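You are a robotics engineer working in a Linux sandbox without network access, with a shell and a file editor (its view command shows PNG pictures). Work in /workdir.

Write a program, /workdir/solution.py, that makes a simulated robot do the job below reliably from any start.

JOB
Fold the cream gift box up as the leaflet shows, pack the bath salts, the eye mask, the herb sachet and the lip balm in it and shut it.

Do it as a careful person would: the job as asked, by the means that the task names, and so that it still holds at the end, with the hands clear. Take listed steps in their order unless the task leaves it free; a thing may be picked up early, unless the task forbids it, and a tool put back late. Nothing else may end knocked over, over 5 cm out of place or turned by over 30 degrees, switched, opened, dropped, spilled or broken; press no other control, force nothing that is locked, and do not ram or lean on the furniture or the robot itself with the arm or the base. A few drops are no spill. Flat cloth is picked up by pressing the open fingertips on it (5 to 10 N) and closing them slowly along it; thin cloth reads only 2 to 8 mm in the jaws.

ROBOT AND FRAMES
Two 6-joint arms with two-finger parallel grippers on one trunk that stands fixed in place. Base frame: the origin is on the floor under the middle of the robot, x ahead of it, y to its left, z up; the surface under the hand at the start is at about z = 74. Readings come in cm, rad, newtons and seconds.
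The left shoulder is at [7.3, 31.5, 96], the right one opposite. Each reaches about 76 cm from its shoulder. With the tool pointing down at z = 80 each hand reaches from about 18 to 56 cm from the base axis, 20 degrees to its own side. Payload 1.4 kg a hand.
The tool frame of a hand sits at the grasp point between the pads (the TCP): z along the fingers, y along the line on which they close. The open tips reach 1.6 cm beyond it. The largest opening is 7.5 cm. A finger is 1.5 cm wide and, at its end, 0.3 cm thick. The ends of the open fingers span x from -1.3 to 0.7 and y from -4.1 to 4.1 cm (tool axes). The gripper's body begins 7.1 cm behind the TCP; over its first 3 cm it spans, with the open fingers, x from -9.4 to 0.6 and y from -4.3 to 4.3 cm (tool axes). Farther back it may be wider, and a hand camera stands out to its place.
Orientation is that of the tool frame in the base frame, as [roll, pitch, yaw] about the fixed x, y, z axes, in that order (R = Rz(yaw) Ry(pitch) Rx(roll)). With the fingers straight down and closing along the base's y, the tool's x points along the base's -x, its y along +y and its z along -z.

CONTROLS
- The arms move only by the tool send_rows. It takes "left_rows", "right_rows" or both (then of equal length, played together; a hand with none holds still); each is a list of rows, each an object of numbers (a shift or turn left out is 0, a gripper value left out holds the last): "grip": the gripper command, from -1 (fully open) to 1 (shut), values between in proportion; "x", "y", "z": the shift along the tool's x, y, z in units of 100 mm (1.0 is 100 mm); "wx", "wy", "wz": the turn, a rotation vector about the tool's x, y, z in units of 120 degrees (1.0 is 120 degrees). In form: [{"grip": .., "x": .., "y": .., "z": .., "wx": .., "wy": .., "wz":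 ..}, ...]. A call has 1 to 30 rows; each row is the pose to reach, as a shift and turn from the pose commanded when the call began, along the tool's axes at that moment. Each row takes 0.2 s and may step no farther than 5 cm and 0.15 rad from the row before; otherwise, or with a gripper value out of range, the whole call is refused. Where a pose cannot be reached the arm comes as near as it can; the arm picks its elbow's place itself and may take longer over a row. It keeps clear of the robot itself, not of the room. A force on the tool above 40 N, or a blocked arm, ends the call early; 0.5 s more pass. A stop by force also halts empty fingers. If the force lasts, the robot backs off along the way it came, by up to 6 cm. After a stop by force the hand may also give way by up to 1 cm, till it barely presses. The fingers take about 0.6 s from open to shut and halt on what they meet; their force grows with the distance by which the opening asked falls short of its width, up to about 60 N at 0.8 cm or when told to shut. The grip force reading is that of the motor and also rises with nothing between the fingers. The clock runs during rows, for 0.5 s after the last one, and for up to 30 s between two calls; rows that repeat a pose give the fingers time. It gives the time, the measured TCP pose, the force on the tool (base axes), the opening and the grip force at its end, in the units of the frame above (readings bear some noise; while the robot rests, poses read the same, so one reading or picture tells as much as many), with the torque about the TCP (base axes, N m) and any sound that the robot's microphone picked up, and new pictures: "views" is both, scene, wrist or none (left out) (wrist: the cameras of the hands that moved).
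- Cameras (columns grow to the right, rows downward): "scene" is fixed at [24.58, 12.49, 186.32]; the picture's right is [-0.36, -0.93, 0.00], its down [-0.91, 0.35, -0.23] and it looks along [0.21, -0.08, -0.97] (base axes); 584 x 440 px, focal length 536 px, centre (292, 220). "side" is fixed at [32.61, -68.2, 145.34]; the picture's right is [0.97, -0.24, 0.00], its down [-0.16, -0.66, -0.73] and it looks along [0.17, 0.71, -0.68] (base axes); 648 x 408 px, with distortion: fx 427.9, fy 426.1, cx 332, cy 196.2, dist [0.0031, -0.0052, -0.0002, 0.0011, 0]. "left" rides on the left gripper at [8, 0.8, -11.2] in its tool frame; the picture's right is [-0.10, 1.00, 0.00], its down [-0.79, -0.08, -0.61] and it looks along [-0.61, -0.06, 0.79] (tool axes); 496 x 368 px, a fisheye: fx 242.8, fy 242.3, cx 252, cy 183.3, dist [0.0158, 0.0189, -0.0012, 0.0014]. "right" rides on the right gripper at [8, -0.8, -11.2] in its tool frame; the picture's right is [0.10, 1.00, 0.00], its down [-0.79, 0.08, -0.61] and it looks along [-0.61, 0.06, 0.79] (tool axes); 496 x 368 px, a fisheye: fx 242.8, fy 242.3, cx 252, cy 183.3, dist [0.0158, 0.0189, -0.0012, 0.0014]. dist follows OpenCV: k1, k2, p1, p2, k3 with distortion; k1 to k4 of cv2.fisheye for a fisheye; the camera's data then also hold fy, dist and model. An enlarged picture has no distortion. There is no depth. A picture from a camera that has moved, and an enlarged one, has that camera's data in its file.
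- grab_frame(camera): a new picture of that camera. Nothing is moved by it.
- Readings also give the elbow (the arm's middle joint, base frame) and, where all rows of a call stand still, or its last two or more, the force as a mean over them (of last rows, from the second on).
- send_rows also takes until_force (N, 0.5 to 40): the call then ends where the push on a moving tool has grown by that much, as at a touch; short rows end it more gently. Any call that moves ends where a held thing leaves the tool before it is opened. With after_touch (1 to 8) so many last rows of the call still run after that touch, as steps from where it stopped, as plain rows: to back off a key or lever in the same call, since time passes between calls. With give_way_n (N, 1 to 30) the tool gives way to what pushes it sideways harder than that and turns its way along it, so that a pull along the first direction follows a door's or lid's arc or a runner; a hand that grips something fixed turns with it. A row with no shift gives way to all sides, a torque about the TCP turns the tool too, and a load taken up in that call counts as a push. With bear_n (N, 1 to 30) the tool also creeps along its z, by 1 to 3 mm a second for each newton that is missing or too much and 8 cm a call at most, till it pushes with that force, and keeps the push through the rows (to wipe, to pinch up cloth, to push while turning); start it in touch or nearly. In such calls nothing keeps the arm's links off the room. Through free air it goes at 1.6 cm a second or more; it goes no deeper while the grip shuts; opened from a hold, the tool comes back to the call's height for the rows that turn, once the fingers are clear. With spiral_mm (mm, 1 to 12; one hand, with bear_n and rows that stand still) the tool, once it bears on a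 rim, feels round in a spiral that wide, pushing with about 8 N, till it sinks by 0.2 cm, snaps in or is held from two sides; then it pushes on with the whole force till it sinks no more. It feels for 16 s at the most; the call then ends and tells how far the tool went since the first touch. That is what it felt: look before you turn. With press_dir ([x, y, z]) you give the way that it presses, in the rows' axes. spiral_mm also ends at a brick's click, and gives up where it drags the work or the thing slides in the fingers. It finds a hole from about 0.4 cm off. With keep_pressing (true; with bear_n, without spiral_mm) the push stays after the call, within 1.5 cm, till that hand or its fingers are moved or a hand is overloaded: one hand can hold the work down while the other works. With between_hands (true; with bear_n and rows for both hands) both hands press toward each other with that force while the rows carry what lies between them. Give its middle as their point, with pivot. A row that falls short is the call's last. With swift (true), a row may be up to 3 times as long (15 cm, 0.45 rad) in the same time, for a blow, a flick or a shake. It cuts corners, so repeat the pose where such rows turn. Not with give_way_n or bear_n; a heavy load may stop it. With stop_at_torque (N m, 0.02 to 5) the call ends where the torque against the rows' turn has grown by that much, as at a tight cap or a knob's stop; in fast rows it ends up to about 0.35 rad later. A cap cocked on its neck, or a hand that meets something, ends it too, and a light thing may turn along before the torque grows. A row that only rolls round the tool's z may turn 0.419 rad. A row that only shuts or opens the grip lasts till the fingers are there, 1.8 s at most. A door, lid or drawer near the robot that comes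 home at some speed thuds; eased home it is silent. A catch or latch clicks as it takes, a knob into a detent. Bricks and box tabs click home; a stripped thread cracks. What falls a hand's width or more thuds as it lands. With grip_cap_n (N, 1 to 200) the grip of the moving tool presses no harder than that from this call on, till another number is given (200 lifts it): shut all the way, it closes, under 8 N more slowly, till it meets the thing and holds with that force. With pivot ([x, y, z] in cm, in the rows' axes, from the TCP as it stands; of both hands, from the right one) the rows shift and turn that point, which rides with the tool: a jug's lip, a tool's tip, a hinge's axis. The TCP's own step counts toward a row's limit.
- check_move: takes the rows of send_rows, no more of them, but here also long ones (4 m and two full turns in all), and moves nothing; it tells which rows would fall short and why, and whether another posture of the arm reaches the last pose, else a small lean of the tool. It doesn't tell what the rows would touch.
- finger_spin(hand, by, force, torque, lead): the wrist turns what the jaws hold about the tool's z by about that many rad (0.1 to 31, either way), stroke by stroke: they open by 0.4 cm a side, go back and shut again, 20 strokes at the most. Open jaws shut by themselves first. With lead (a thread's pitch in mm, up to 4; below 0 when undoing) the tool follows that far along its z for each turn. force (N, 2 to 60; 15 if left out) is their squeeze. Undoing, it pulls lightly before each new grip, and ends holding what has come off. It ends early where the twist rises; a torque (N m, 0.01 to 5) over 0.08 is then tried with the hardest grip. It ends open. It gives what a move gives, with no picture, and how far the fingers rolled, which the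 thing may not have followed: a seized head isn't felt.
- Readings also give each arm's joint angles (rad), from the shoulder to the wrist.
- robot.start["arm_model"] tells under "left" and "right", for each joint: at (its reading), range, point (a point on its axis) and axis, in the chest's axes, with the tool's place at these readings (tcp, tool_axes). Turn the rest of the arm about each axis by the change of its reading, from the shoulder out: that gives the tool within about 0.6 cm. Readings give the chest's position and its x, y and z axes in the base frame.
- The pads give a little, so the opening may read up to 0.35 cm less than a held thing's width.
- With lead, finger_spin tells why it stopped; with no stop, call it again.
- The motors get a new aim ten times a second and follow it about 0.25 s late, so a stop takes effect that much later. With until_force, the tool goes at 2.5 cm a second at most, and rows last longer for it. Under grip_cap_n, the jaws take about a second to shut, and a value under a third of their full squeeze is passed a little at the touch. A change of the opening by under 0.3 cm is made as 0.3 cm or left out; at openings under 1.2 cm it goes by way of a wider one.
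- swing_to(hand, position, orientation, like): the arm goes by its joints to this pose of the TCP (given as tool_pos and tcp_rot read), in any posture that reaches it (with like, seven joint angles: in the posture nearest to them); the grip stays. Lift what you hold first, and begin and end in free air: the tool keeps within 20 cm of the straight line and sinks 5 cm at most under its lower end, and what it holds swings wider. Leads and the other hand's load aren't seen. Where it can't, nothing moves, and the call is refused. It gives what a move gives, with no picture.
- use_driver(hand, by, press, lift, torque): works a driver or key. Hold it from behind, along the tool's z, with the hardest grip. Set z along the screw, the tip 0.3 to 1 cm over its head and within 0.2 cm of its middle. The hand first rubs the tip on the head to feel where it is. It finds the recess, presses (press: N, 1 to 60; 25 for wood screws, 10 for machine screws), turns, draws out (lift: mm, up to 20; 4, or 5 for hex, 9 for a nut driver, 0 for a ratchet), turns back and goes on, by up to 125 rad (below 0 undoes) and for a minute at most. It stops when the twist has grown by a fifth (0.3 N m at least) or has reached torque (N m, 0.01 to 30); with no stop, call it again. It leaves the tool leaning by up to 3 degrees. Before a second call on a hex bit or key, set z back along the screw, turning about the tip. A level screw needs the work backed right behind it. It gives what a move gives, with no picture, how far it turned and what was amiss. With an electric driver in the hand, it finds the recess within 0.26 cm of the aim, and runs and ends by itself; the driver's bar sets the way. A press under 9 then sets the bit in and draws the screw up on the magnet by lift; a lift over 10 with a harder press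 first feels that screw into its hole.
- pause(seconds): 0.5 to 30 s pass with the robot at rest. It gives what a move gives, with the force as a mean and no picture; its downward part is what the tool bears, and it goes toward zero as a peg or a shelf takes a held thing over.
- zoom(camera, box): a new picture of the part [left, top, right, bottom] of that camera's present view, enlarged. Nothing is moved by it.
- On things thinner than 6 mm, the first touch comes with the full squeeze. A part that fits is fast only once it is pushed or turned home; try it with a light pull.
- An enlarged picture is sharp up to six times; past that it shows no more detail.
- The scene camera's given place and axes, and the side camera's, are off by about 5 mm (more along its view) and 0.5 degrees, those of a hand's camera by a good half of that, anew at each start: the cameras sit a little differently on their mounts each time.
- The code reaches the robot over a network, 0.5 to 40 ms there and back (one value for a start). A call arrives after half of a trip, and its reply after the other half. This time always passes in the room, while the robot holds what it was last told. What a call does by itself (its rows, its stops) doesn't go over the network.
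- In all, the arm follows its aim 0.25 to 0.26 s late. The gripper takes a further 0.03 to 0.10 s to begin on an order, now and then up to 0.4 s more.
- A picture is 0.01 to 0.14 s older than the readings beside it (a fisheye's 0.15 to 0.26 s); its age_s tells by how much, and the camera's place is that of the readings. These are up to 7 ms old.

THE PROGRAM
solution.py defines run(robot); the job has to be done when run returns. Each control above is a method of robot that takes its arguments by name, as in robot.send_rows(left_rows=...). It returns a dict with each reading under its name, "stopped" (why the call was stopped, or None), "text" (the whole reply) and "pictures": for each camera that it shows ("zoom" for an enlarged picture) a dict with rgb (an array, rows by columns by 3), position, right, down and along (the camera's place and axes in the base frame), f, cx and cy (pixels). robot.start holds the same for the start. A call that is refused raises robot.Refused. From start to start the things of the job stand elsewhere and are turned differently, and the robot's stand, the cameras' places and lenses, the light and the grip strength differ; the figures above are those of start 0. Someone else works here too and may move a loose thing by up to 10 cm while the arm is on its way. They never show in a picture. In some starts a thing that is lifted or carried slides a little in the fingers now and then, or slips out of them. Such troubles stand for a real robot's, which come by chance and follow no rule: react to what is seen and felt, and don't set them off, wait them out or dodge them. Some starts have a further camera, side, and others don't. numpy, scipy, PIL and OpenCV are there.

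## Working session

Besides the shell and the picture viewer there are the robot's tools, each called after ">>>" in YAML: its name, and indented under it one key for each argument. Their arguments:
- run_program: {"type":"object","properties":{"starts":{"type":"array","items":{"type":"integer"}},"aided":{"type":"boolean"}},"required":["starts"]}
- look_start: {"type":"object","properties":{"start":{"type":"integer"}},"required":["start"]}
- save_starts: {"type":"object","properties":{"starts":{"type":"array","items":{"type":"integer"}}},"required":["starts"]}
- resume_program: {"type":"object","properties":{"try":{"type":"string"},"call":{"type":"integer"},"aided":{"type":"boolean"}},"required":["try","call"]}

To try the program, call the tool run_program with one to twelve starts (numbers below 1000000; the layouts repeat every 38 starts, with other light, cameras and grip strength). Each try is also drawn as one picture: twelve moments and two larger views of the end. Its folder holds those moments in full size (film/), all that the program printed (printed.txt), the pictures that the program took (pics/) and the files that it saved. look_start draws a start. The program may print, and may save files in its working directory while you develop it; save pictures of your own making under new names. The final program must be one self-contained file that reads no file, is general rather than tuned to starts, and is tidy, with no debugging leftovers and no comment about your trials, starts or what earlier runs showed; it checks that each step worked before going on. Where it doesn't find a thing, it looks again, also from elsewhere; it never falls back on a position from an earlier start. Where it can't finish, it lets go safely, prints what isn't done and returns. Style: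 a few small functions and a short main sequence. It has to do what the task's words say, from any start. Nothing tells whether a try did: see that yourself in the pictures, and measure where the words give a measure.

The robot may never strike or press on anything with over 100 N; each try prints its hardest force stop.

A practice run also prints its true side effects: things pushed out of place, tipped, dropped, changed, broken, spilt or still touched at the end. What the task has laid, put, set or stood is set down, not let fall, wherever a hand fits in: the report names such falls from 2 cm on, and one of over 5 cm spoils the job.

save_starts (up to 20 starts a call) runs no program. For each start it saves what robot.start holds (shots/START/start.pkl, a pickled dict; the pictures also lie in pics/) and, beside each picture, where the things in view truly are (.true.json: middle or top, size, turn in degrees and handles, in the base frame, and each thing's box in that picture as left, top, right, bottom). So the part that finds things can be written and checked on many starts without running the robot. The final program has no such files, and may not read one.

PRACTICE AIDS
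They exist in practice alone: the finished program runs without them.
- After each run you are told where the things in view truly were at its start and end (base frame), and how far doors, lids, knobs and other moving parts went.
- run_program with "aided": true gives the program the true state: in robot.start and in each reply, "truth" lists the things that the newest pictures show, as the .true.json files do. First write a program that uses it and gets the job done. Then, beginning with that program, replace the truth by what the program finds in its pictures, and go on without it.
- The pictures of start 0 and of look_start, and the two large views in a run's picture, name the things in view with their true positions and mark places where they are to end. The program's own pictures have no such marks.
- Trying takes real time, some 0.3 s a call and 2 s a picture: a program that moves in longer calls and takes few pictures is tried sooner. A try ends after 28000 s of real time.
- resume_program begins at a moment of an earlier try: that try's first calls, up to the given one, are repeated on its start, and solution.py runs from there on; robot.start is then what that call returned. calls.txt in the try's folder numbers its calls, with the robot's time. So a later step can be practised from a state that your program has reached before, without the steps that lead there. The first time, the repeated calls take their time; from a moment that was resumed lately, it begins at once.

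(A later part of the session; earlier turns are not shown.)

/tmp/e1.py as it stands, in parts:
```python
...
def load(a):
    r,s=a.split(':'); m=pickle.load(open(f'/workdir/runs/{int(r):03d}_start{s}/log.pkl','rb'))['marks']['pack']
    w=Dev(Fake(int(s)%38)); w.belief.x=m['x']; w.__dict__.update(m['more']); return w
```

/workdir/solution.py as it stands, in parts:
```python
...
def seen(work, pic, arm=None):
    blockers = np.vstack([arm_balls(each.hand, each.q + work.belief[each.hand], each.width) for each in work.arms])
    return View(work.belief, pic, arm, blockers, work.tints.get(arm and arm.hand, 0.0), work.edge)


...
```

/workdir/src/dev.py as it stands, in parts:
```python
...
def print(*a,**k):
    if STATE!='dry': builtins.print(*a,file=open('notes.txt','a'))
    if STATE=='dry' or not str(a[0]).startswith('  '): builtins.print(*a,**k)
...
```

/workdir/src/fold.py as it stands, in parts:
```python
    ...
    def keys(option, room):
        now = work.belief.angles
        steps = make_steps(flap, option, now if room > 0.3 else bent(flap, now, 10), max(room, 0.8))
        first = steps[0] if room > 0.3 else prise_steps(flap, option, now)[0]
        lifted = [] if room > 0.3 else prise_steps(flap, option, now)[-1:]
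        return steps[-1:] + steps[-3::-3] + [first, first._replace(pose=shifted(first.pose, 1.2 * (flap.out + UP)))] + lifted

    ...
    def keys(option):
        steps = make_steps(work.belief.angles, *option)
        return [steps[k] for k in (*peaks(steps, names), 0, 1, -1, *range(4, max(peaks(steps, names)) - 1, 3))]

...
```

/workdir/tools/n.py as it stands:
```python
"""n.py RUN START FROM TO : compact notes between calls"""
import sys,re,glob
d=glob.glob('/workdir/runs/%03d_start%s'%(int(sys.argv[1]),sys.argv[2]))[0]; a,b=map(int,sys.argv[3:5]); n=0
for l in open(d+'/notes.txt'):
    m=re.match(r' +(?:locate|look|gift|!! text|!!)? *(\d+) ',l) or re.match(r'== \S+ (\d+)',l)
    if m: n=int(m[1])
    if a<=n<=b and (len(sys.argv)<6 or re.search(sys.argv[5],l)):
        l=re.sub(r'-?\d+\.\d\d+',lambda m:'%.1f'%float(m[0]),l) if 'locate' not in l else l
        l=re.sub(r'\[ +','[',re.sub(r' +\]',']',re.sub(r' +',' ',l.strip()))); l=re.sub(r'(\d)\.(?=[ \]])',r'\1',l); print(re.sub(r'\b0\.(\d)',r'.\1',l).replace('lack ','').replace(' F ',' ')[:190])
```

```bash
cd /workdir && python3 - <<'E'
import pickle,numpy as np
L=pickle.load(open('runs/108_start536/log.pkl','rb'))['log']
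print(L[600].keys())
for r in L:
    if 526<=r['n']<=660:
        s=[t for t in r.get('truth',[]) if 'sachet' in t['name']]
        if 'left_width' in r:
            print(r['n'],r.get('clock'),'w',r.get('left_width'),r.get('right_width'),'ff',r.get('left_finger_force'),r.get('right_finger_force'),r.get('left_force'),r.get('right_force'), [(np.round(t['centre'],1),t.get('yaw'),{k:v for k,v in t.items() if k not in('name','centre','yaw','size','box')}) for t in s]) if r['n']>608 else None
E
cat src/dev.py | head -80
```

```text
dict_keys(['n', 'stopped', 'clock', 'left_tool_pos', 'left_tcp_rot', 'left_force', 'left_moment', 'left_width', 'left_finger_force', 'left_joint angles', 'left_elbow', 'right_tool_pos', 'right_tcp_rot', 'right_force', 'right_moment', 'right_width', 'right_finger_force', 'right_joint angles', 'right_elbow', "left joints allow a turn about the tool's z of", 'chest position', 'chest axes', 'truth'])
610 1071.3 w 7.33 2.5 ff 0.0 0.0 [-0.8, -0.3, 2.9] [-0.1, 0.2, 2.4] [(array([71.5, 37. , 76.1]), -60.0, {'tilt': 0, 'foot_top_z': [75.2, 77.0]})]
612 1072.5 w 7.33 2.5 ff 0.0 0.0 [0.7, -0.7, 1.3] [0.5, 0.0, 1.3] [(array([71.5, 37. , 76.1]), -60.0, {'tilt': 0, 'foot_top_z': [75.2, 77.0]})]
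613 1073.3 w 7.33 2.5 ff 0.1 0.0 [-7.7, 0.1, 1.3] [1.0, 0.2, 2.0] [(array([71.5, 37. , 76.1]), -60.0, {'tilt': 0, 'foot_top_z': [75.2, 77.0]})]
614 1074.0 w 7.33 2.5 ff 0.0 0.0 [-3.9, -0.3, 0.5] [0.7, -0.5, 1.2] [(array([71.5, 37. , 76.1]), -60.0, {'tilt': 0, 'foot_top_z': [75.2, 77.0]})]
615 1074.7 w 7.33 2.5 ff 0.0 0.0 [4.7, 0.5, 0.5] [1.8, 0.6, 1.2] [(array([71.5, 37. , 76.1]), -60.0, {'tilt': 0, 'foot_top_z': [75.2, 77.0]})]
616 1076.2 w 7.33 2.5 ff 0.0 0.1 [-7.7, 0.6, 3.3] [0.0, 0.2, 1.3] [(array([71.5, 37. , 76.1]), -60.0, {'tilt': 0, 'foot_top_z': [75.2, 77.0]})]
617 1076.9 w 7.33 2.5 ff 0.0 0.0 [-12.5, 0.4, 4.8] [0.5, -0.8, 1.4] [(array([71.5, 37. , 76.1]), -60.0, {'tilt': 0, 'foot_top_z': [75.2, 77.0]})]
618 1077.6 w 7.33 2.5 ff 0.0 0.0 [-2.1, 0.3, 2.5] [-0.1, 0.3, 1.4] [(array([71.5, 37. , 76.1]), -60.0, {'tilt': 0, 'foot_top_z': [75.2, 77.0]})]
619 1078.3 w 7.33 2.5 ff 0.0 0.0 [7.0, -0.5, 1.2] [-0.1, 0.2, 1.6] [(array([71.5, 37. , 76.1]), -60.0, {'tilt': 0, 'foot_top_z': [75.2, 77.0]})]
620 1080.6 w 6.24 2.5 ff 5.8 0.0 [-1.2, -0.4, 1.0] [0.4, 0.6, 0.5] [(array([71.5, 37. , 76.1]), -61.0, {'tilt': 0, 'foot_top_z': [75.2, 77.0]})]
621 1081.8 w 6.24 2.5 ff 5.7 0.0 [0.3, -0.6, -2.7] [0.0, -0.1, 1.9] [(array([70.5, 36.8, 78.4]), -61.0, {'tilt': 2, 'foot_top_z': [77.4, 79.4]})]
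622 1085.1 w 6.24 2.5 ff 4.8 0.0 [-1.6, 0.9, 2.1] [0.6, 0.7, 1.4] [(array([60.7, 29.6, 78.4]), -61.0, {'tilt': 0, 'foot_top_z': [77.5, 79.4]})]
623 1085.8 w 6.24 2.5 ff 5.1 0.1 [-5.3, 1.2, 0.6] [0.7, -0.5, 0.6] [(array([60.6, 29.5, 78.3]), -61.0, {'tilt': 1, 'foot_top_z': [77.4, 79.3]})]
624 1086.5 w 6.24 2.5 ff 6.0 0.1 [-8.8, 1.9, 2.2] [-0.3, 0.7, 0.9] [(array([61. , 29.6, 78.8]), -61.0, {'tilt': 0, 'foot_top_z': [77.9, 79.7]})]
625 1087.2 w 6.24 2.5 ff 5.6 0.1 [1.6, -1.4, -0.3] [0.6, -0.1, 2.0] [(array([60.7, 29.5, 78.4]), -61.0, {'tilt': 1, 'foot_top_z': [77.5, 79.3]})]
626 1088.7 w 6.24 2.5 ff 5.4 0.0 [-0.9, -0.8, 1.2] [0.3, 0.5, 2.1] [(array([60.7, 29.5, 76.1]), -61.0, {'tilt': 0, 'foot_top_z': [75.2, 77.1]})]
627 1089.4 w 6.24 2.5 ff 5.4 0.1 [-5.3, 2.0, 0.3] [0.5, -0.3, 1.2] [(array([60.7, 29.7, 76.3]), -61.0, {'tilt': 0, 'foot_top_z': [75.3, 77.2]})]
628 1090.1 w 6.24 2.5 ff 5.9 0.0 [-4.1, 2.5, -0.7] [0.3, -0.2, 1.0] [(array([60.8, 29.6, 76.3]), -61.0, {'tilt': 0, 'foot_top_z': [75.4, 77.3]})]
629 1091.3 w 6.24 2.5 ff 5.5 0.1 [-4.1, -0.5, 5.3] [-0.5, -1.0, 1.9] [(array([61.3, 29.5, 76.1]), -61.0, {'tilt': 1, 'foot_top_z': [75.2, 77.1]})]
630 1092.2 w 6.24 2.5 ff 5.0 0.0 [1.6, -0.5, -0.9] [1.0, 0.2, 2.0] [(array([61.3, 29.5, 76.1]), -61.0, {'tilt': 0, 'foot_top_z': [75.2, 77.1]})]
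631 1093.3 w 7.49 2.5 ff 0.1 0.0 [-1.9, 0.2, 0.2] [0.4, 0.8, 1.1] [(array([61.3, 29.5, 76.1]), -61.0, {'tilt': 0, 'foot_top_z': [75.2, 77.0]})]
632 1094.4 w 7.49 2.5 ff 0.0 0.0 [1.2, -0.5, -2.7] [0.6, 0.3, 1.4] [(array([61.3, 29.5, 76.1]), -61.0, {'tilt': 0, 'foot_top_z': [75.2, 77.0]})]
634 1100.2 w 6.89 2.5 ff 0.0 0.1 [2.5, -0.3, 1.7] [0.2, -0.3, 2.3] [(array([61.3, 29.5, 76.1]), -61.0, {'tilt': 0, 'foot_top_z': [75.2, 77.0]})]
636 1101.4 w 6.89 2.5 ff 0.0 0.0 [1.5, -0.2, -0.5] [-0.2, 0.7, 1.6] [(array([61.3, 29.5, 76.1]), -61.0, {'tilt': 0, 'foot_top_z': [75.2, 77.0]})]
637 1102.1 w 6.89 2.5 ff 0.1 0.0 [8.9, 2.5, -2.7] [0.8, -0.4, 1.5] [(array([61.3, 29.5, 76.1]), -61.0, {'tilt': 0, 'foot_top_z': [75.2, 77.0]})]
638 1102.8 w 6.89 2.5 ff 0.0 0.1 [-11.6, -1.6, 0.3] [0.1, 0.1, 1.6] [(array([61.3, 29.5, 76.1]), -61.0, {'tilt': 0, 'foot_top_z': [75.2, 77.0]})]
639 1103.6 w 6.89 2.5 ff 0.1 0.1 [-9.1, -0.7, 0.6] [0.6, 0.5, 2.5] [(array([61.3, 29.5, 76.1]), -61.0, {'tilt': 0, 'foot_top_z': [75.2, 77.0]})]
640 1105.1 w 6.89 2.5 ff 0.1 0.1 [0.2, 0.3, 1.9] [0.5, -0.1, 1.6] [(array([61.3, 29.5, 76.1]), -61.0, {'tilt': 0, 'foot_top_z': [75.2, 77.0]})]
641 1108.2 w 4.29 2.5 ff 4.8 0.0 [0.7, 0.3, 3.3] [0.5, 1.1, 1.5] [(array([61.5, 29.6, 76.1]), -61.0, {'tilt': 0, 'foot_top_z': [75.2, 77.0]})]
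642 1110.1 w 3.9 2.5 ff 7.3 0.0 [13.6, 2.9, -1.2] [0.5, 0.4, 2.5] [(array([61.5, 29.7, 78.6]), -61.0, {'tilt': 3, 'foot_top_z': [77.5, 79.7]})]
643 1111.4 w 3.9 2.5 ff 6.9 0.1 [0.3, -1.0, -2.6] [0.2, -0.5, 1.9] [(array([60.1, 31.8, 82. ]), -61.0, {'tilt': 3, 'foot_top_z': [80.9, 83.1]})]
644 1115.8 w 3.9 2.5 ff 7.8 0.1 [0.8, -1.5, 1.6] [0.6, 0.5, 1.5] [(array([46.2, -9.6, 82. ]), -41.0, {'tilt': 13, 'foot_top_z': [80.5, 83.6]})]
647 1118.0 w 3.9 2.5 ff 7.4 0.1 [0.4, -0.2, 1.1] [0.4, 0.0, 1.1] [(array([45.4, -8.6, 78.5]), -41.0, {'tilt': 13, 'foot_top_z': [76.9, 80.0]})]
648 1118.8 w 3.9 2.5 ff 7.3 0.1 [-0.5, 0.2, 0.2] [0.8, 0.7, 1.6] [(array([45.3, -8.4, 78.1]), -41.0, {'tilt': 14, 'foot_top_z': [76.5, 79.7]})]
649 1119.5 w 3.9 2.5 ff 6.9 0.1 [0.7, -1.4, -3.5] [0.7, -0.1, 1.2] [(array([45.8, -9. , 78.6]), -41.0, {'tilt': 13, 'foot_top_z': [77.0, 80.1]})]
650 1120.2 w 3.9 2.5 ff 7.2 0.0 [-2.4, 3.5, -0.5] [0.6, 1.4, 1.5] [(array([45.3, -8.4, 78.4]), -41.0, {'tilt': 13, 'foot_top_z': [76.8, 80.0]})]
651 1121.8 w 3.9 2.5 ff 8.1 0.1 [-2.8, 3.8, 3.2] [-0.1, -0.1, 1.2] [(array([45.8, -9. , 76.9]), -39.0, {'tilt': 16, 'foot_top_z': [75.0, 78.8]})]
652 1122.5 w 3.9 2.5 ff 7.3 0.1 [-4.6, 6.0, 2.5] [0.2, 0.1, 1.7] [(array([45.6, -8.8, 76.5]), -38.0, {'tilt': 21, 'foot_top_z': [74.3, 78.7]})]
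653 1123.2 w 3.9 2.5 ff 7.3 0.0 [4.7, -5.6, 4.2] [0.9, -0.7, 2.2] [(array([45.6, -8.8, 76.5]), -38.0, {'tilt': 21, 'foot_top_z': [74.3, 78.7]})]
654 1123.9 w 3.9 2.5 ff 7.0 0.1 [-2.0, 3.5, 3.2] [0.4, -0.2, 1.9] [(array([45.6, -8.8, 76.5]), -39.0, {'tilt': 21, 'foot_top_z': [74.3, 78.7]})]
655 1125.0 w 3.9 2.5 ff 7.4 0.0 [-0.8, 0.8, 3.9] [0.3, 0.3, 1.7] [(array([45.7, -8.8, 75.4]), -42.0, {'tilt': 8, 'foot_top_z': [74.3, 76.6]})]
656 1125.9 w 3.9 2.5 ff 8.0 0.1 [-1.0, -0.3, 0.7] [0.7, 0.3, 1.9] [(array([45.7, -8.8, 75.5]), -42.0, {'tilt': 8, 'foot_top_z': [74.3, 76.7]})]
657 1127.0 w 5.2 2.5 ff 0.1 0.0 [0.2, -0.4, 0.1] [1.3, -0.7, 2.1] [(array([45.7, -8.8, 75.2]), -42.0, {'tilt': 0, 'foot_top_z': [74.3, 76.1]})]
658 1128.9 w 5.2 2.5 ff 0.1 0.0 [0.7, 0.9, -2.9] [-0.5, 0.0, 1.3] [(array([45.7, -8.8, 75.2]), -42.0, {'tilt': 0, 'foot_top_z': [74.3, 76.1]})]


import copy, pickle, base64, time, os
ONCE=False
np.set_printoptions(precision=2,suppress=True,linewidth=170)
SHORT={'right side':'side+','left side':'side-','right front ear':'front ear+','left front ear':'front ear-','right back ear':'back ear+','left back ear':'back ear-','front wall':'front','wall top':'top','inner wall':'inner','back wall':'back','lid':'lid','right lid wing':'wing+','left lid wing':'wing-','lid flap':'flap'}
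import builtins
def print(*a,**k):
    if STATE!='dry': builtins.print(*a,file=open('notes.txt','a'))
    if STATE=='dry' or not str(a[0]).startswith('  '): builtins.print(*a,**k)
class Spy:
    def __init__(s,robot): s.r=robot; s.start=robot.start; s.T={}; s.n=0; s.log=[]; s.Refused=robot.Refused; s.clock=0; s.note(robot.start)
    def note(s,r):
        s.now={t['name']:t for t in r.get('truth',[])}; s.T.update(s.now); s.clock=r.get('clock',s.clock); s.last=r
        if 'cream gift box lid' in s.now and 'cream gift box back wall' not in s.now and 'cream gift box back wall' in s.T:
            b=s.T['cream gift box']; p=turn(UP,-b['yaw'])@(np.array(s.now['cream gift box lid']['pivot'])-b['centre']); s.T['cream gift box back wall']=dict(s.T['cream gift box back wall'],now=np.degrees(np.arctan2(p[2]-.05,p[1]-7.91)))
        for k,v in r.items():
            if any(w in k for w in('sound','heard','micro','click','thud','out of reach')) or k=='stopped' and v: print('  !!',s.n,k,v)
        if re.search('click|thud|crack',r.get('text','')): print('  !! text',s.n,[l for l in r['text'].split('\n') if re.search('click|thud|crack',l)])
        s.log.append({'n':s.n,**{k:v for k,v in r.items() if k not in('pictures','text')}})
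    def __getattr__(s,name):
        def f(**kw):
            r=getattr(s.r,name)(**kw); s.n+=1; s.note(r); return r
        return f
    def angles(s,T=None): return {SHORT[n[15:]]:t['now'] for n,t in (T or s.now).items() if 'now' in t and n[15:] in SHORT}
def brief(d): return ' '.join(f"{k.replace(' ear','E').replace('front','f').replace('back','b').replace('side','s')}={v:.0f}" for k,v in d.items() if abs(v)>.5)
def true_edge(start):
    t=next(t for t in start['truth'] if t['name']=='cream gift box'); return EDGES[min(EDGES,key=lambda k:np.hypot(k[0]-t['centre'][0],k[1]-t['centre'][1]))]
class Dev(Work):
    verbose=True
    def __init__(s,robot):
        Work.__init__(s,Spy(robot)); s.views=[]; s.marks={}; s.t0=time.time()
        if STATE and STATE!='dry':
            d=min(pickle.loads(base64.b64decode(STATE)),key=lambda d:sum(np.abs(a.read_pose-v['read_pose']).sum() for a,v in zip(s.arms,d['arms']))); s.belief.x,s.belief.P,s.robot.n,s.robot.T=d['x'],d['P'],d['n'],d['T']
            for a,v in zip(s.arms,d['arms']): a.__dict__.update(v)
            s.__dict__.update(d['more']); s.holder=next((a for a in s.arms if a.hand==d['holder']),None)
    def state(s):
        more={k:copy.copy(v) for k,v in s.__dict__.items() if k in('edge','gifts','board','packed','things','tints','expected')}; more['scene']={k:v for k,v in s.scene.items() if k!='rgb'}
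        return dict(holder=s.holder and s.holder.hand,x=s.belief.x.copy(),P=s.belief.P.copy(),n=s.robot.n,T=dict(s.robot.T),arms=[{k:v for k,v in a.__dict__.items() if k not in('robot','belief','partner')} for a in s.arms],more=more)
    def errors(s,names=()):
        t=s.robot.T.get('cream gift box')
        if not t: return brief(s.belief.angles)
        A=s.robot.angles(s.robot.T); B=s.belief.angles; e=s.belief['box'][:2]-t['centre'][:2]
        return f"off {e[0]:.1f} {e[1]:.1f} {(np.degrees(s.belief['box'][3])-t['yaw']+180)%360-180:.1f} "+' '.join(f"{brief({k:1})[:-2]}={B[k]:.0f}({A[k]:.0f})" for k in A if k in names or abs(A[k]-B[k])>4)
    def mark(s,name):
        s.marks[name]=s.state(); s.save()
        print(f'== {name} {s.robot.n} t={s.robot.clock:.0f}'); print('  ==',f'real {time.time()-s.t0:.0f} cpu {time.process_time():.0f}',s.belief['box'][[0,1,3]]*[1,1,57.3],s.errors(),'|',brief(s.robot.angles(s.robot.T)))
    def save(s): pickle.dump(dict(log=s.robot.log,marks=s.marks,views=s.views,joints=JOINTS),open('log.pkl','wb'))
    def local(s,a): return carry(inverse(s.belief.box),a.pose[:3,3])
    def note(s,arm,step,force):
        if s.verbose:
            A=s.robot.angles(s.robot.T); print('    ',s.robot.n,' '.join(f"{v:.0f}>{A.get(k,np.nan):.0f}" for k,v in step.angles.items()),*([f"| s {A.get('side+',np.nan):.0f} {A.get('side-',np.nan):.0f} e {A.get('front ear+',np.nan):.0f} {A.get('front ear-',np.nan):.0f} w {arm.width}"] if 'inner' in step.angles else []),s.local(arm),'lack',s.belief.box[:3,:3].T@arm.lack,'F',force.round(1))
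    def true_gift(s,name): t=s.robot.T.get(name,dict(centre=[0,0,0],yaw=0)); return np.array([*t['centre'],np.radians(t['yaw'])])
def after(name,report):
    f=globals()[name]
    def g(*a,**k): r=f(*a,**k); report(r,*a); return r
    globals()[name]=g
W=None; SHARES=[]
after('seen',lambda v,w,pic,arm=None:w.views.append(dict(w.state(),hand=arm and arm.hand,pic={k:v for k,v in pic.items() if k!='rgb'},jpg=None if STATE=='dry' else cv2.imencode('.jpg',pic['rgb'],[cv2.IMWRITE_JPEG_QUALITY,93,cv2.IMWRITE_JPEG_SAMPLING_FACTOR,cv2.IMWRITE_JPEG_SAMPLING_FACTOR_444])[1])))
after('fit_box',lambda r,v:SHARES.append(round(float(r),2)))
_locate=locate
def locate(w,views,*a):
    arm=views[-1].arm; was=arm and w.local(arm); SHARES.clear(); r=_locate(w,views,*a); print('  locate',w.robot.n,SHARES,f'moved {r:.1f}',*([arm.hand,w.local(arm)-was] if arm else []),w.errors()); return r
_look=look
def look(w,arm=None,away=False): e=w.expected; _look(w,arm,away); print('  look',w.robot.n,'expected',brief(e),'|',w.errors(e))
after('find_gift',lambda r,v,name,g:W and print('  gift',W.robot.n,name,v.name,np.array(v.area),r if r is None else (r-W.true_gift(name)+[0,0,0,np.pi/2])%[1e9,1e9,1e9,np.pi]*[0,0,0,57.3]+[*(r-W.true_gift(name))[:3],-90]))
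after('find_in_hand',lambda r,v,name,held:W and print('  in hand',name,'seen',r[:3,3],r[:3,2],'planned',held[:3,3],held[:3,2],'true',(inverse(placed(W.true_gift(name)))@v.arm.pose)[:3,3],W.robot.T.get(name,{}).get('tilt')))
def true_box(w): t=w.robot.T.get('cream gift box',dict(centre=[0,0],yaw=0)); return placed([*t['centre'][:2],74,np.radians(t['yaw'])])
after('room_beside',lambda r,w,name:print('  room',name,f'{r:.1f}',carry(inverse(w.belief.box),w.gifts[name][:3]),'true',carry(inverse(true_box(w)),w.true_gift(name)[:3]),w.robot.T.get(name,{}).get('tilt')))


_share=share_out
def share_out(*a):
    t=time.time(); c,*p=_share(*a)
    if c<UNFIT: print(f'  plan {c:.1f} at',a[0].belief['box'][[0,1,3]]*[1,1,57.3],p[0].hand,p[1],'pin',*(['stay'] if p[2] is None else [p[2]] if isinstance(p[2],tuple) else [p[2][:2,3],(-p[2][:3,2]).round(2),p[2][:3,0].round(1)]),f'{time.time()-t:.1f}s')
    return c,*p
_slide=slide
def slide(work,place):
    r=_slide(work,place); print('  slid',r,place*[1,1,1,57.3],work.belief['box']*[1,1,1,57.3]); return r
def steps_run(robot,todo):
```

```bash
cd /workdir && ls runs/108_start536; grep -il "broken" runs/*/*.txt | head; python3 - <<'E'
import pickle,glob,numpy as np
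out=[]
for d in sorted(glob.glob('runs/09*')+glob.glob('runs/10*')):
    try: L=pickle.load(open(d+'/log.pkl','rb'))['log']
    except Exception as e: continue
    T={};seen=set()
    for r in L:
        T.update({t['name']:t for t in r.get('truth',[])})
        for h in('left','right'):
            if r.get(h+'_finger_force',0)>3 and r.get(h+'_width',0)>5:
                p=np.array(r[h+'_tool_pos']); g=[n for n in T if 'box' not in n and 'centre' in T[n] and np.linalg.norm(np.array(T[n]['centre'])-p)<4]
                k=(h,tuple(g))
                if k not in seen and g: seen.add(k); print(d,r['n'],k,r[h+'_width'],r[h+'_finger_force'])
E
cp solution.py /tmp/dev108.py; printf 'def run(robot):\n    robot.pause(seconds=0.5)\n' > solution.py
```

```text
calls.txt
film
film.png
log.pkl
notes.txt
pics
printed.txt
solution.py
runs/092_start39 771 ('left', ('herb sachet',)) 6.21 8.7
runs/092_start48 619 ('left', ('herb sachet',)) 6.49 5.3
runs/099_start100 690 ('left', ('lip balm',)) 6.12 9.8
runs/099_start100 740 ('left', ('herb sachet',)) 6.33 6.8
runs/099_start107 635 ('left', ('lip balm', 'gift board')) 6.14 7.9
runs/099_start107 636 ('left', ('lip balm',)) 6.14 8.8
runs/099_start107 682 ('left', ('herb sachet',)) 6.25 6.4
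runs/099_start42 614 ('left', ('herb sachet',)) 6.24 6.7
runs/099_start42 624 ('left', ('herb sachet', 'gift board')) 6.24 6.7
runs/099_start51 645 ('left', ('eye mask', 'gift board')) 6.9 7.2
runs/099_start51 646 ('left', ('eye mask',)) 6.9 7.7
runs/099_start51 707 ('left', ('bath salts',)) 6.66 8.8
runs/099_start52 748 ('left', ('bath salts',)) 6.51 11.1
runs/099_start52 753 ('left', ('bath salts', 'gift board')) 6.51 11.3
runs/099_start71 628 ('left', ('bath salts',)) 6.53 9.2
runs/099_start84 669 ('left', ('herb sachet',)) 6.73 5.0
runs/102_start387 701 ('left', ('herb sachet',)) 6.27 5.9
runs/102_start387 708 ('left', ('herb sachet', 'gift board')) 6.27 5.9
runs/102_start395 643 ('left', ('herb sachet',)) 6.23 8.1
runs/102_start395 649 ('left', ('herb sachet', 'gift board')) 6.21 7.8
runs/103_start381 878 ('left', ('herb sachet',)) 6.21 9.9
runs/103_start381 888 ('left', ('herb sachet', 'gift board')) 6.19 9.7
runs/103_start396 608 ('left', ('bath salts',)) 6.54 5.3
runs/103_start396 614 ('left', ('bath salts', 'gift board')) 6.54 5.8
runs/103_start410 631 ('left', ('herb sachet',)) 6.71 6.1
runs/103_start412 710 ('left', ('lip balm',)) 5.44 4.7
runs/104_start384 672 ('left', ('herb sachet',)) 6.26 6.1
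runs/104_start384 676 ('left', ('herb sachet', 'gift board')) 6.26 6.0
runs/104_start388 681 ('left', ('herb sachet',)) 6.46 6.0
runs/104_start393 691 ('left', ('eye mask', 'gift board')) 6.89 8.5
runs/104_start393 692 ('left', ('eye mask',)) 6.89 8.0
runs/104_start393 753 ('left', ('bath salts', 'gift board')) 6.53 10.2
runs/104_start393 754 ('left', ('bath salts',)) 6.53 10.7
runs/104_start394 660 ('left', ('bath salts',)) 6.5 10.7
runs/104_start394 666 ('left', ('bath salts', 'gift board')) 6.5 10.9
runs/104_start404 692 ('left', ('lip balm',)) 6.09 8.2
runs/104_start404 744 ('left', ('herb sachet',)) 6.26 7.7
runs/104_start415 563 ('left', ('bath salts',)) 6.23 6.7
runs/105_start425 680 ('left', ('herb sachet',)) 6.21 7.9
runs/105_start431 616 ('left', ('eye mask', 'gift board')) 6.88 9.9
runs/105_start431 617 ('left', ('eye mask',)) 6.88 10.9
runs/105_start433 576 ('left', ('bath salts',)) 6.53 5.1
runs/105_start433 671 ('left', ('herb sachet',)) 6.27 5.5
runs/105_start442 702 ('left', ('lip balm', 'gift board')) 6.11 5.8
runs/105_start442 703 ('left', ('lip balm',)) 6.11 5.9
runs/105_start442 754 ('left', ('herb sachet',)) 6.21 7.1
runs/105_start449 669 ('left', ('lip balm', 'gift board')) 6.15 5.1
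runs/105_start449 670 ('left', ('lip balm',)) 6.15 5.0
runs/105_start449 712 ('left', ('herb sachet',)) 6.24 8.4
runs/107_start518 725 ('left', ('lip balm',)) 6.12 8.2
runs/107_start518 775 ('left', ('herb sachet',)) 6.25 6.9
runs/107_start524 626 ('left', ('herb sachet',)) 6.36 5.5
runs/107_start525 702 ('left', ('lip balm', 'gift board')) 6.12 7.4
runs/107_start525 703 ('left', ('lip balm',)) 6.12 7.2
runs/107_start525 749 ('left', ('herb sachet',)) 6.21 10.4
runs/107_start527 633 ('left', ('herb sachet',)) 6.43 7.2
runs/107_start527 710 ('left', ('bath salts',)) 6.51 9.1
runs/107_start529 609 ('left', ('bath salts',)) 6.8 7.1
runs/107_start533 680 ('left', ('herb sachet',)) 6.24 7.1
runs/108_start536 620 ('left', ('herb sachet',)) 6.24 5.8
runs/108_start536 626 ('left', ('herb sachet', 'gift board')) 6.24 5.4
runs/108_start546 774 ('left', ('bath salts',)) 6.5 11.5
runs/108_start546 779 ('left', ('bath salts', 'gift board')) 6.5 11.4
runs/108_start548 680 ('left', ('bath salts',)) 6.51 9.8
runs/108_start548 686 ('left', ('bath salts', 'gift board')) 6.51 9.7
runs/108_start556 721 ('left', ('lip balm',)) 6.13 5.8
runs/108_start556 763 ('left', ('herb sachet',)) 6.24 5.9
runs/108_start563 645 ('left', ('lip balm', 'gift board')) 6.07 11.4
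runs/108_start563 646 ('left', ('lip balm',)) 6.07 11.6
runs/108_start563 692 ('left', ('herb sachet',)) 6.23 6.9
runs/108_start577 635 ('left', ('herb sachet',)) 6.23 9.3
```

>>> resume_program:
  try: "108_start536"
  call: 634
  aided: true

```text
start 536: the program ran to its end; ended at 1101 s after 1 calls; force stops 0; side effects: none; picture: runs/109_start536/film.png
truly, at the start (base frame, cm): cream gift box middle [52.8, -7.5, 74.1], turned 157.0 degrees; bath salts middle [52.0, 25.0, 76.2], turned -54.0 degrees; cream gift box inside top [52.7, -7.7, 74.3], turned 157.0 degrees; eye mask middle [58.7, 28.7, 76.1], turned -59.0 degrees; herb sachet middle [71.4, 37.0, 76.1], turned -60.0 degrees; lip balm middle [64.8, 33.2, 76.2], turned -53.0 degrees; cream gift box right back ear middle [38.5, -12.6, 74.1], turned to 0.0 degrees (shut 90.0, open 0.0); cream gift box right side middle [42.6, -3.1, 74.1], turned to 0.0 degrees (shut 90.0, open 0.0); cream gift box right lid wing middle [35.4, -22.4, 74.1], turned to 0.0 degrees (shut 90.0, open 0.0); cream gift box back wall middle [48.7, -17.0, 74.1], turned to -0.0 degrees (shut 90.0, open 0.0); cream gift box right front ear middle [46.8, 6.5, 74.1], turned to -0.0 degrees (shut 90.0, open 0.0); cream gift box lid middle [44.8, -26.1, 74.1], turned to 0.0 degrees (shut 90.0, open 0.0); cream gift box front wall middle [56.9, 2.0, 74.1], turned to -0.0 degrees (shut 90.0, open 0.0); cream gift box wall top middle [58.0, 4.6, 74.1], turned to -0.0 degrees (shut 90.0, open 0.0); cream gift box lid flap middle [41.1, -34.7, 74.1], turned to 0.0 degrees (shut 90.0, open 0.0); cream gift box left back ear middle [58.9, -21.4, 74.1], turned to 0.0 degrees (shut 90.0, open 0.0)
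truly, at the end (base frame, cm): cream gift box middle [41.6, -9.1, 74.1], turned 139.0 degrees; bath salts middle [36.8, -9.0, 75.3], turned -41.0 degrees; cream gift box inside top [41.5, -9.3, 74.3], turned 139.0 degrees; eye mask middle [42.7, -13.8, 75.2], turned -41.0 degrees; herb sachet middle [61.3, 29.5, 76.1], turned -61.0 degrees; lip balm middle [40.9, -4.5, 75.3], turned -42.0 degrees; gift board middle [61.6, 31.1, 74.6], turned -57.0 degrees; cream gift box lid flap middle [26.2, -26.9, 86.9], turned to 59.9 degrees (shut 90.0, open 0.0); cream gift box left lid wing middle [36.5, -27.6, 81.7], turned to 89.0 degrees (shut 90.0, open 0.0); cream gift box lid middle [29.6, -22.9, 80.1], turned to 27.6 degrees (shut 90.0, open 0.0); cream gift box right lid wing middle [24.1, -16.8, 81.7], turned to 88.6 degrees (shut 90.0, open 0.0); cream gift box left back ear middle [41.0, -19.0, 76.7], turned to 84.1 degrees (shut 90.0, open 0.0); cream gift box back wall middle [34.9, -16.9, 74.7], turned to 13.2 degrees (shut 90.0, open 0.0); cream gift box right front ear middle [42.3, 0.4, 76.7], turned to 89.7 degrees (shut 90.0, open 0.0); cream gift box front wall middle [46.9, -3.2, 76.6], turned to 89.5 degrees (shut 90.0, open 0.0); cream gift box wall top middle [46.6, -3.4, 79.1], turned to 80.3 degrees (shut 90.0, open 0.0)
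truly, parts that move: cream gift box right back ear turns from 90 (shut) to 0 (open) degrees: 0 at the start, -1.9 to 155.2 on the way, 89.7 at the end; cream gift box right side turns from 90 (shut) to 0 (open) degrees: 0 at the start, 0 to 135.3 on the way, 88.7 at the end; cream gift box right lid wing turns from 90 (shut) to 0 (open) degrees: 0 at the start, 0 to 152.8 on the way, 88.6 at the end; cream gift box back wall turns from 90 (shut) to 0 (open) degrees: -0 at the start, -4.3 to 77.1 on the way, 13.2 at the end; cream gift box right front ear turns from 90 (shut) to 0 (open) degrees: -0 at the start, -1.9 to 154.7 on the way, 89.7 at the end; cream gift box lid turns from 90 (shut) to 0 (open) degrees: 0 at the start, -0.6 to 60.2 on the way, 27.6 at the end; cream gift box front wall turns from 90 (shut) to 0 (open) degrees: -0 at the start, -1.9 to 90.6 on the way, 89.5 at the end; cream gift box wall top turns from 90 (shut) to 0 (open) degrees: -0 at the start, -0.3 to 80.5 on the way, 80.3 at the end
```

>>> resume_program:
  try: "108_start536"
  call: 650
  aided: true

```text
start 536: the program ran to its end; ended at 1121 s after 1 calls; force stops 0; side effects: gift sachet broken; gift sachet is still touched; picture: runs/110_start536/film.png
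truly, at the start (base frame, cm): cream gift box middle [52.8, -7.5, 74.1], turned 157.0 degrees; bath salts middle [52.0, 25.0, 76.2], turned -54.0 degrees; cream gift box inside top [52.7, -7.7, 74.3], turned 157.0 degrees; eye mask middle [58.7, 28.7, 76.1], turned -59.0 degrees; herb sachet middle [71.4, 37.0, 76.1], turned -60.0 degrees; lip balm middle [64.8, 33.2, 76.2], turned -53.0 degrees; cream gift box right back ear middle [38.5, -12.6, 74.1], turned to 0.0 degrees (shut 90.0, open 0.0); cream gift box right side middle [42.6, -3.1, 74.1], turned to 0.0 degrees (shut 90.0, open 0.0); cream gift box right lid wing middle [35.4, -22.4, 74.1], turned to 0.0 degrees (shut 90.0, open 0.0); cream gift box back wall middle [48.7, -17.0, 74.1], turned to -0.0 degrees (shut 90.0, open 0.0); cream gift box right front ear middle [46.8, 6.5, 74.1], turned to -0.0 degrees (shut 90.0, open 0.0); cream gift box lid middle [44.8, -26.1, 74.1], turned to 0.0 degrees (shut 90.0, open 0.0); cream gift box front wall middle [56.9, 2.0, 74.1], turned to -0.0 degrees (shut 90.0, open 0.0); cream gift box wall top middle [58.0, 4.6, 74.1], turned to -0.0 degrees (shut 90.0, open 0.0); cream gift box lid flap middle [41.1, -34.7, 74.1], turned to 0.0 degrees (shut 90.0, open 0.0); cream gift box left back ear middle [58.9, -21.4, 74.1], turned to 0.0 degrees (shut 90.0, open 0.0)
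truly, at the end (base frame, cm): cream gift box middle [41.6, -9.1, 74.1], turned 139.0 degrees; bath salts middle [36.8, -9.0, 75.3], turned -41.0 degrees; cream gift box inside top [41.5, -9.3, 74.3], turned 139.0 degrees; eye mask middle [42.7, -13.8, 75.2], turned -41.0 degrees; herb sachet middle [45.2, -8.5, 78.3], turned -41.0 degrees; lip balm middle [40.9, -4.5, 75.3], turned -42.0 degrees; cream gift box wall top middle [46.6, -3.4, 79.1], turned to 80.3 degrees (shut 90.0, open 0.0); cream gift box front wall middle [46.9, -3.2, 76.6], turned to 89.5 degrees (shut 90.0, open 0.0); cream gift box left side middle [48.2, -14.9, 76.6], turned to 88.8 degrees (shut 90.0, open 0.0); cream gift box right side middle [35.1, -3.4, 76.6], turned to 88.7 degrees (shut 90.0, open 0.0); cream gift box left back ear middle [41.0, -19.0, 76.7], turned to 84.1 degrees (shut 90.0, open 0.0); cream gift box right back ear middle [32.2, -10.9, 76.7], turned to 89.7 degrees (shut 90.0, open 0.0); cream gift box back wall middle [34.9, -16.9, 74.7], turned to 13.2 degrees (shut 90.0, open 0.0); cream gift box lid flap middle [26.2, -26.9, 86.9], turned to 59.9 degrees (shut 90.0, open 0.0); cream gift box lid middle [29.6, -22.9, 80.1], turned to 27.6 degrees (shut 90.0, open 0.0); cream gift box left lid wing middle [36.5, -27.6, 81.7], turned to 89.0 degrees (shut 90.0, open 0.0)
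truly, parts that move: cream gift box right back ear turns from 90 (shut) to 0 (open) degrees: 0 at the start, 0 to 89.7 on the way, 89.7 at the end; cream gift box right side turns from 90 (shut) to 0 (open) degrees: 0 at the start, 0 to 88.7 on the way, 88.7 at the end; cream gift box right lid wing turns from 90 (shut) to 0 (open) degrees: 0 at the start, 0 to 88.6 on the way, 88.6 at the end; cream gift box back wall turns from 90 (shut) to 0 (open) degrees: -0 at the start, -0 to 13.2 on the way, 13.2 at the end; cream gift box right front ear turns from 90 (shut) to 0 (open) degrees: -0 at the start, -0 to -0 on the way, -0 at the end; cream gift box lid turns from 90 (shut) to 0 (open) degrees: 0 at the start, 0 to 27.6 on the way, 27.6 at the end; cream gift box front wall turns from 90 (shut) to 0 (open) degrees: -0 at the start, -0 to 89.5 on the way, 89.5 at the end; cream gift box wall top turns from 90 (shut) to 0 (open) degrees: -0 at the start, -0 to 80.3 on the way, 80.3 at the end
```

```bash
cd /workdir && cat > tools/grips.py <<'E'
"""grips.py RUNS... : each closing on a gift"""
import pickle,glob,sys,numpy as np
rows=[]
for run in sys.argv[1:]:
  for d in sorted(glob.glob('runs/%03d_*'%int(run))):
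    try: L=[r for r in pickle.load(open(d+'/log.pkl','rb'))['log'] if 'left_width' in r]
    except Exception as e: continue
    T={}
    for i,r in enumerate(L[:-2]):
        T.update({t['name']:t for t in r.get('truth',[])})
        if not i: continue
        p,nx=L[i-1],L[i+1]
        for h in('left','right'):
            if r[h+'_finger_force']>2 and p[h+'_finger_force']<1 and r[h+'_width']>1.3 and r[h+'_width']<p[h+'_width']:
                P=np.array(r[h+'_tool_pos']); g=[n for n in T if 'box' not in n and 'board' not in n and 'centre' in T[n] and np.linalg.norm(np.array(T[n]['centre'])-P)<3.5]
                if g: rows.append((d[5:],r['n'],g[0],round(r['clock']-p['clock'],1),round(nx['clock']-r['clock'],1),p[h+'_width'],r[h+'_width'],nx[h+'_width'],r[h+'_finger_force'],nx[h+'_finger_force'],round(P[2],2)))
import collections
for g in sorted({r[2] for r in rows}):
    R=[r for r in rows if r[2]==g]
    print(g,len(R),'time',np.percentile([r[3] for r in R],[0,50,100]),'force',np.percentile([r[9] for r in R],[0,10,50,90,100]))
    for r in R:
        if abs(r[6]-r[7])>0.08: print('   ',r)
E
python3 tools/grips.py 99 102 103 104 105 107 108; python3 tools/n.py 108 536 632 660; grep -n "GIFTS = " -A6 src/*.py; grep -n "^TIP" src/*.py
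```

```text
bath salts 98 time [1.9 3.3 6.3] force [ 0.    5.37  8.   11.13 12.  ]
    ('104_start415', 563, 'bath salts', 6.3, 0.9, 6.99, 6.23, 7.14, 6.7, 0.0, np.float64(77.1))
    ('104_start415', 576, 'bath salts', 6.3, 2.4, 7.18, 6.5, 7.49, 7.6, 0.1, np.float64(77.06))
    ('105_start433', 576, 'bath salts', 6.3, 0.9, 6.98, 6.53, 7.47, 5.1, 0.0, np.float64(76.73))
    ('107_start529', 609, 'bath salts', 6.3, 1.0, 6.95, 6.8, 7.45, 7.1, 0.0, np.float64(77.05))
eye mask 88 time [1.2 3.3 6.3] force [ 0.   5.2  8.9 11.3 12.2]
    ('103_start405', 598, 'eye mask', 6.3, 1.2, 6.8, 2.28, 7.44, 8.0, 0.0, np.float64(78.47))
herb sachet 107 time [2.  3.4 6.4] force [ 0.    5.16  7.8   9.8  11.1 ]
    ('099_start84', 669, 'herb sachet', 6.4, 0.9, 6.95, 6.73, 7.49, 5.0, 0.1, np.float64(76.46))
    ('099_start84', 679, 'herb sachet', 6.3, 0.9, 6.91, 6.7, 7.45, 5.7, 0.1, np.float64(76.49))
    ('103_start410', 631, 'herb sachet', 6.4, 1.4, 6.88, 6.71, 7.47, 6.1, 0.0, np.float64(76.56))
    ('103_start412', 622, 'herb sachet', 6.3, 1.2, 6.94, 2.52, 7.48, 5.2, 0.0, np.float64(78.41))
    ('104_start388', 681, 'herb sachet', 6.4, 0.9, 6.94, 6.46, 7.42, 6.0, 0.1, np.float64(76.5))
    ('107_start524', 626, 'herb sachet', 6.4, 1.3, 6.88, 6.36, 7.36, 5.5, 0.0, np.float64(76.38))
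    ('107_start527', 633, 'herb sachet', 6.4, 1.9, 6.92, 6.43, 7.47, 7.2, 0.0, np.float64(77.08))
    ('107_start527', 646, 'herb sachet', 6.3, 1.4, 7.13, 6.68, 7.45, 4.4, 0.2, np.float64(77.07))
    ('108_start536', 641, 'herb sachet', 3.1, 1.9, 6.89, 4.29, 3.9, 4.8, 7.3, np.float64(77.07))
lip balm 138 time [2.3 3.5 6.4] force [ 0.    0.    6.85 10.4  12.1 ]
    ('103_start412', 661, 'lip balm', 4.8, 1.1, 5.88, 1.94, 7.46, 10.8, 0.0, np.float64(76.77))
    ('103_start412', 674, 'lip balm', 4.9, 1.2, 5.5, 1.94, 7.46, 10.0, 0.0, np.float64(76.72))
    ('103_start412', 687, 'lip balm', 4.7, 1.2, 5.56, 1.94, 7.46, 10.1, 0.0, np.float64(76.77))
    ('103_start412', 697, 'lip balm', 4.5, 1.2, 5.52, 1.97, 7.46, 5.7, 0.2, np.float64(76.76))
    ('103_start412', 710, 'lip balm', 6.4, 0.9, 5.65, 5.44, 7.48, 4.7, 0.1, np.float64(76.71))
    ('103_start412', 721, 'lip balm', 4.3, 1.2, 5.63, 1.94, 7.45, 9.5, 0.0, np.float64(76.78))
    ('103_start412', 733, 'lip balm', 4.5, 1.4, 5.5, 1.94, 7.42, 10.3, 0.1, np.float64(76.77))
    ('103_start412', 746, 'lip balm', 5.0, 1.1, 5.54, 1.97, 7.43, 6.1, 0.0, np.float64(76.74))
    ('103_start412', 759, 'lip balm', 4.3, 1.0, 5.5, 1.94, 7.42, 10.4, 0.1, np.float64(76.78))
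    ('103_start412', 772, 'lip balm', 4.7, 1.2, 5.57, 1.97, 7.43, 4.6, 0.1, np.float64(76.74))
    ('103_start412', 792, 'lip balm', 5.7, 1.2, 5.51, 1.94, 7.43, 10.8, 0.1, np.float64(76.76))
    ('103_start412', 804, 'lip balm', 4.6, 1.1, 5.56, 1.97, 7.46, 8.5, 0.0, np.float64(76.75))
    ('103_start412', 817, 'lip balm', 4.3, 1.1, 5.47, 1.94, 7.45, 9.4, 0.1, np.float64(76.77))
    ('103_start412', 827, 'lip balm', 4.5, 1.2, 5.47, 1.94, 7.46, 10.2, 0.0, np.float64(76.78))
    ('103_start412', 840, 'lip balm', 4.4, 1.1, 5.53, 1.94, 7.42, 9.5, 0.2, np.float64(76.79))
    ('103_start412', 853, 'lip balm', 4.6, 1.1, 5.51, 1.94, 7.46, 10.6, 0.2, np.float64(76.78))
    ('103_start412', 866, 'lip balm', 4.8, 1.5, 5.53, 1.94, 7.46, 10.7, 0.1, np.float64(76.77))
    ('103_start412', 878, 'lip balm', 4.8, 1.1, 5.5, 1.94, 7.4, 9.8, 0.0, np.float64(76.76))
    ('103_start412', 888, 'lip balm', 4.4, 1.1, 5.51, 1.94, 7.44, 9.7, 0.0, np.float64(76.8))
    ('103_start412', 901, 'lip balm', 4.4, 1.3, 5.54, 1.94, 7.43, 9.3, 0.1, np.float64(76.8))
    ('103_start412', 914, 'lip balm', 4.5, 1.2, 5.54, 1.96, 7.46, 7.8, 0.1, np.float64(76.77))
    ('103_start412', 927, 'lip balm', 5.0, 1.1, 5.5, 1.94, 7.45, 9.6, 0.0, np.float64(76.75))
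    ('103_start412', 938, 'lip balm', 5.3, 1.2, 5.54, 1.97, 7.43, 5.6, 0.1, np.float64(76.8))
    ('103_start412', 951, 'lip balm', 6.3, 1.2, 5.56, 1.99, 7.44, 4.6, 0.0, np.float64(76.76))
    ('103_start412', 970, 'lip balm', 4.8, 1.1, 5.63, 1.97, 7.46, 6.0, 0.2, np.float64(76.79))
    ('103_start412', 983, 'lip balm', 4.6, 1.1, 5.47, 1.94, 7.44, 9.9, 0.1, np.float64(76.8))
    ('103_start412', 993, 'lip balm', 4.9, 1.2, 5.53, 1.94, 7.43, 9.3, 0.2, np.float64(76.78))
    ('103_start412', 1006, 'lip balm', 5.5, 1.1, 5.56, 1.94, 7.48, 9.3, 0.1, np.float64(76.78))
    ('103_start412', 1019, 'lip balm', 4.7, 1.2, 5.5, 1.94, 7.48, 10.9, 0.1, np.float64(76.8))
    ('103_start412', 1032, 'lip balm', 4.7, 1.2, 5.5, 1.94, 7.43, 11.4, 0.0, np.float64(76.77))
    ('103_start412', 1045, 'lip balm', 4.9, 1.2, 5.56, 1.96, 7.46, 7.5, 0.1, np.float64(76.79))
    ('103_start412', 1058, 'lip balm', 5.0, 1.2, 5.54, 1.94, 7.46, 9.7, 0.1, np.float64(76.8))
    ('103_start412', 1071, 'lip balm', 6.4, 1.3, 5.65, 3.5, 2.0, 5.9, 0.5, np.float64(76.77))
    ('103_start412', 1083, 'lip balm', 5.7, 1.2, 5.63, 1.94, 7.44, 9.2, 0.1, np.float64(76.79))
    ('103_start412', 1093, 'lip balm', 4.7, 1.2, 5.57, 1.98, 7.48, 7.2, 0.0, np.float64(76.82))
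    ('103_start412', 1106, 'lip balm', 5.2, 1.1, 5.52, 1.96, 7.44, 6.8, 0.1, np.float64(76.82))
    ('103_start412', 1119, 'lip balm', 4.7, 1.2, 5.57, 1.94, 7.48, 10.6, 0.1, np.float64(76.81))
    ('103_start412', 1132, 'lip balm', 5.8, 1.1, 5.46, 1.94, 7.45, 10.6, 0.1, np.float64(76.8))
    ('103_start412', 1149, 'lip balm', 4.9, 1.2, 5.74, 1.94, 7.44, 9.3, 0.0, np.float64(76.84))
    ('103_start412', 1160, 'lip balm', 4.8, 1.1, 5.54, 1.96, 7.46, 8.3, 0.0, np.float64(76.83))
    ('103_start412', 1173, 'lip balm', 4.8, 1.1, 5.56, 1.94, 7.48, 9.4, 0.0, np.float64(76.84))
    ('103_start412', 1183, 'lip balm', 5.2, 1.1, 5.59, 1.96, 7.46, 7.5, 0.1, np.float64(76.84))
    ('103_start412', 1194, 'lip balm', 4.4, 0.9, 5.7, 1.94, 7.45, 9.9, 0.0, np.float64(76.84))
    ('103_start412', 1209, 'lip balm', 4.6, 1.1, 5.51, 1.96, 7.46, 6.3, 0.1, np.float64(76.8))
    ('103_start412', 1222, 'lip balm', 4.4, 1.1, 5.5, 1.96, 7.45, 6.4, 0.0, np.float64(76.75))
    ('103_start412', 1237, 'lip balm', 4.5, 1.2, 5.65, 1.96, 7.46, 7.8, 0.0, np.float64(76.86))
    ('103_start412', 1249, 'lip balm', 4.9, 1.2, 5.68, 1.96, 7.48, 10.5, 0.1, np.float64(76.78))
    ('103_start412', 1262, 'lip balm', 4.8, 1.1, 5.51, 1.94, 7.48, 10.0, 0.0, np.float64(76.75))
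    ('103_start412', 1275, 'lip balm', 4.5, 1.2, 5.51, 1.94, 7.44, 9.8, 0.1, np.float64(76.77))
    ('103_start412', 1288, 'lip balm', 4.7, 1.2, 5.57, 1.96, 7.46, 9.5, 0.0, np.float64(76.75))
    ('103_start412', 1301, 'lip balm', 6.3, 1.0, 5.65, 4.84, 7.49, 4.8, 0.1, np.float64(76.73))
    ('103_start412', 1313, 'lip balm', 4.8, 1.1, 5.51, 1.98, 7.48, 6.0, 0.1, np.float64(76.72))
    ('108_start577', 611, 'lip balm', 3.1, 1.7, 5.46, 3.16, 3.04, 6.2, 7.4, np.float64(77.47))
gift 633 herb sachet left [.6 .9] [-.2 1.0 .1 .0]
gift 635 herb sachet left [.6 .8] [-.5 1.0 -.2 .2]
!! 642 heard crack
!! text 642 ['heard: crack']
locate 646 [.97, .97] moved .0 left [-.19 .19 .37] off .3 .2 .2 bE+=82(90) wing+=94(89)
in hand herb sachet seen [-1.1 0 1.2] [.5 -0 -.9] planned [-.2 0 -.7] [.5 -0 -.9] true [-.1 .1 1.2] 13
locate 660 [.98, .98] moved .2 left [.13 -.06 -.25] off .2 .2 -.2 bE+=82(90) wing+=94(89)
gift 660 herb sachet left [.6 .7] [.5 -.1 -.3 -.7]
room herb sachet 1.8 [-3.2 -3.0 .9] true [-2.8 -3.0 1.2] 0
room herb sachet 1.8 [-3.2 -3.0 .9] true [-2.8 -3.0 1.2] 0
== pack 660 t=1129
== real 1667 cpu 134 [41.8 -9 138.8] off .2 .2 -.2 bE+=82(90) wing+=94(89) | bE+=90 s+=89 wing+=89 b=13 fE+=90 lid=28 f=90 top=80 flap=60 bE-=84 wing-=89 inner=99 fE-=90 s-=89
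square 660
src/model.py:46:GIFTS = {"bath salts": Gift((6.6, 4.4, 2.0), 149), "eye mask": Gift((7.0, 4.2, 1.8), 192),
src/model.py-47-         "herb sachet": Gift((6.4, 4.4, 1.8), 256), "lip balm": Gift((6.2, 3.0, 2.0), 336)}
src/model.py-48-
src/model.py-49-
src/model.py-50-def folded(angles):
src/model.py-51-    """For each panel, the map from the flat blank to the box frame at these crease angles (degrees)."""
src/model.py-52-    maps = {"floor": np.eye(4)}
src/kin.py:99:TIP = 1.6
```

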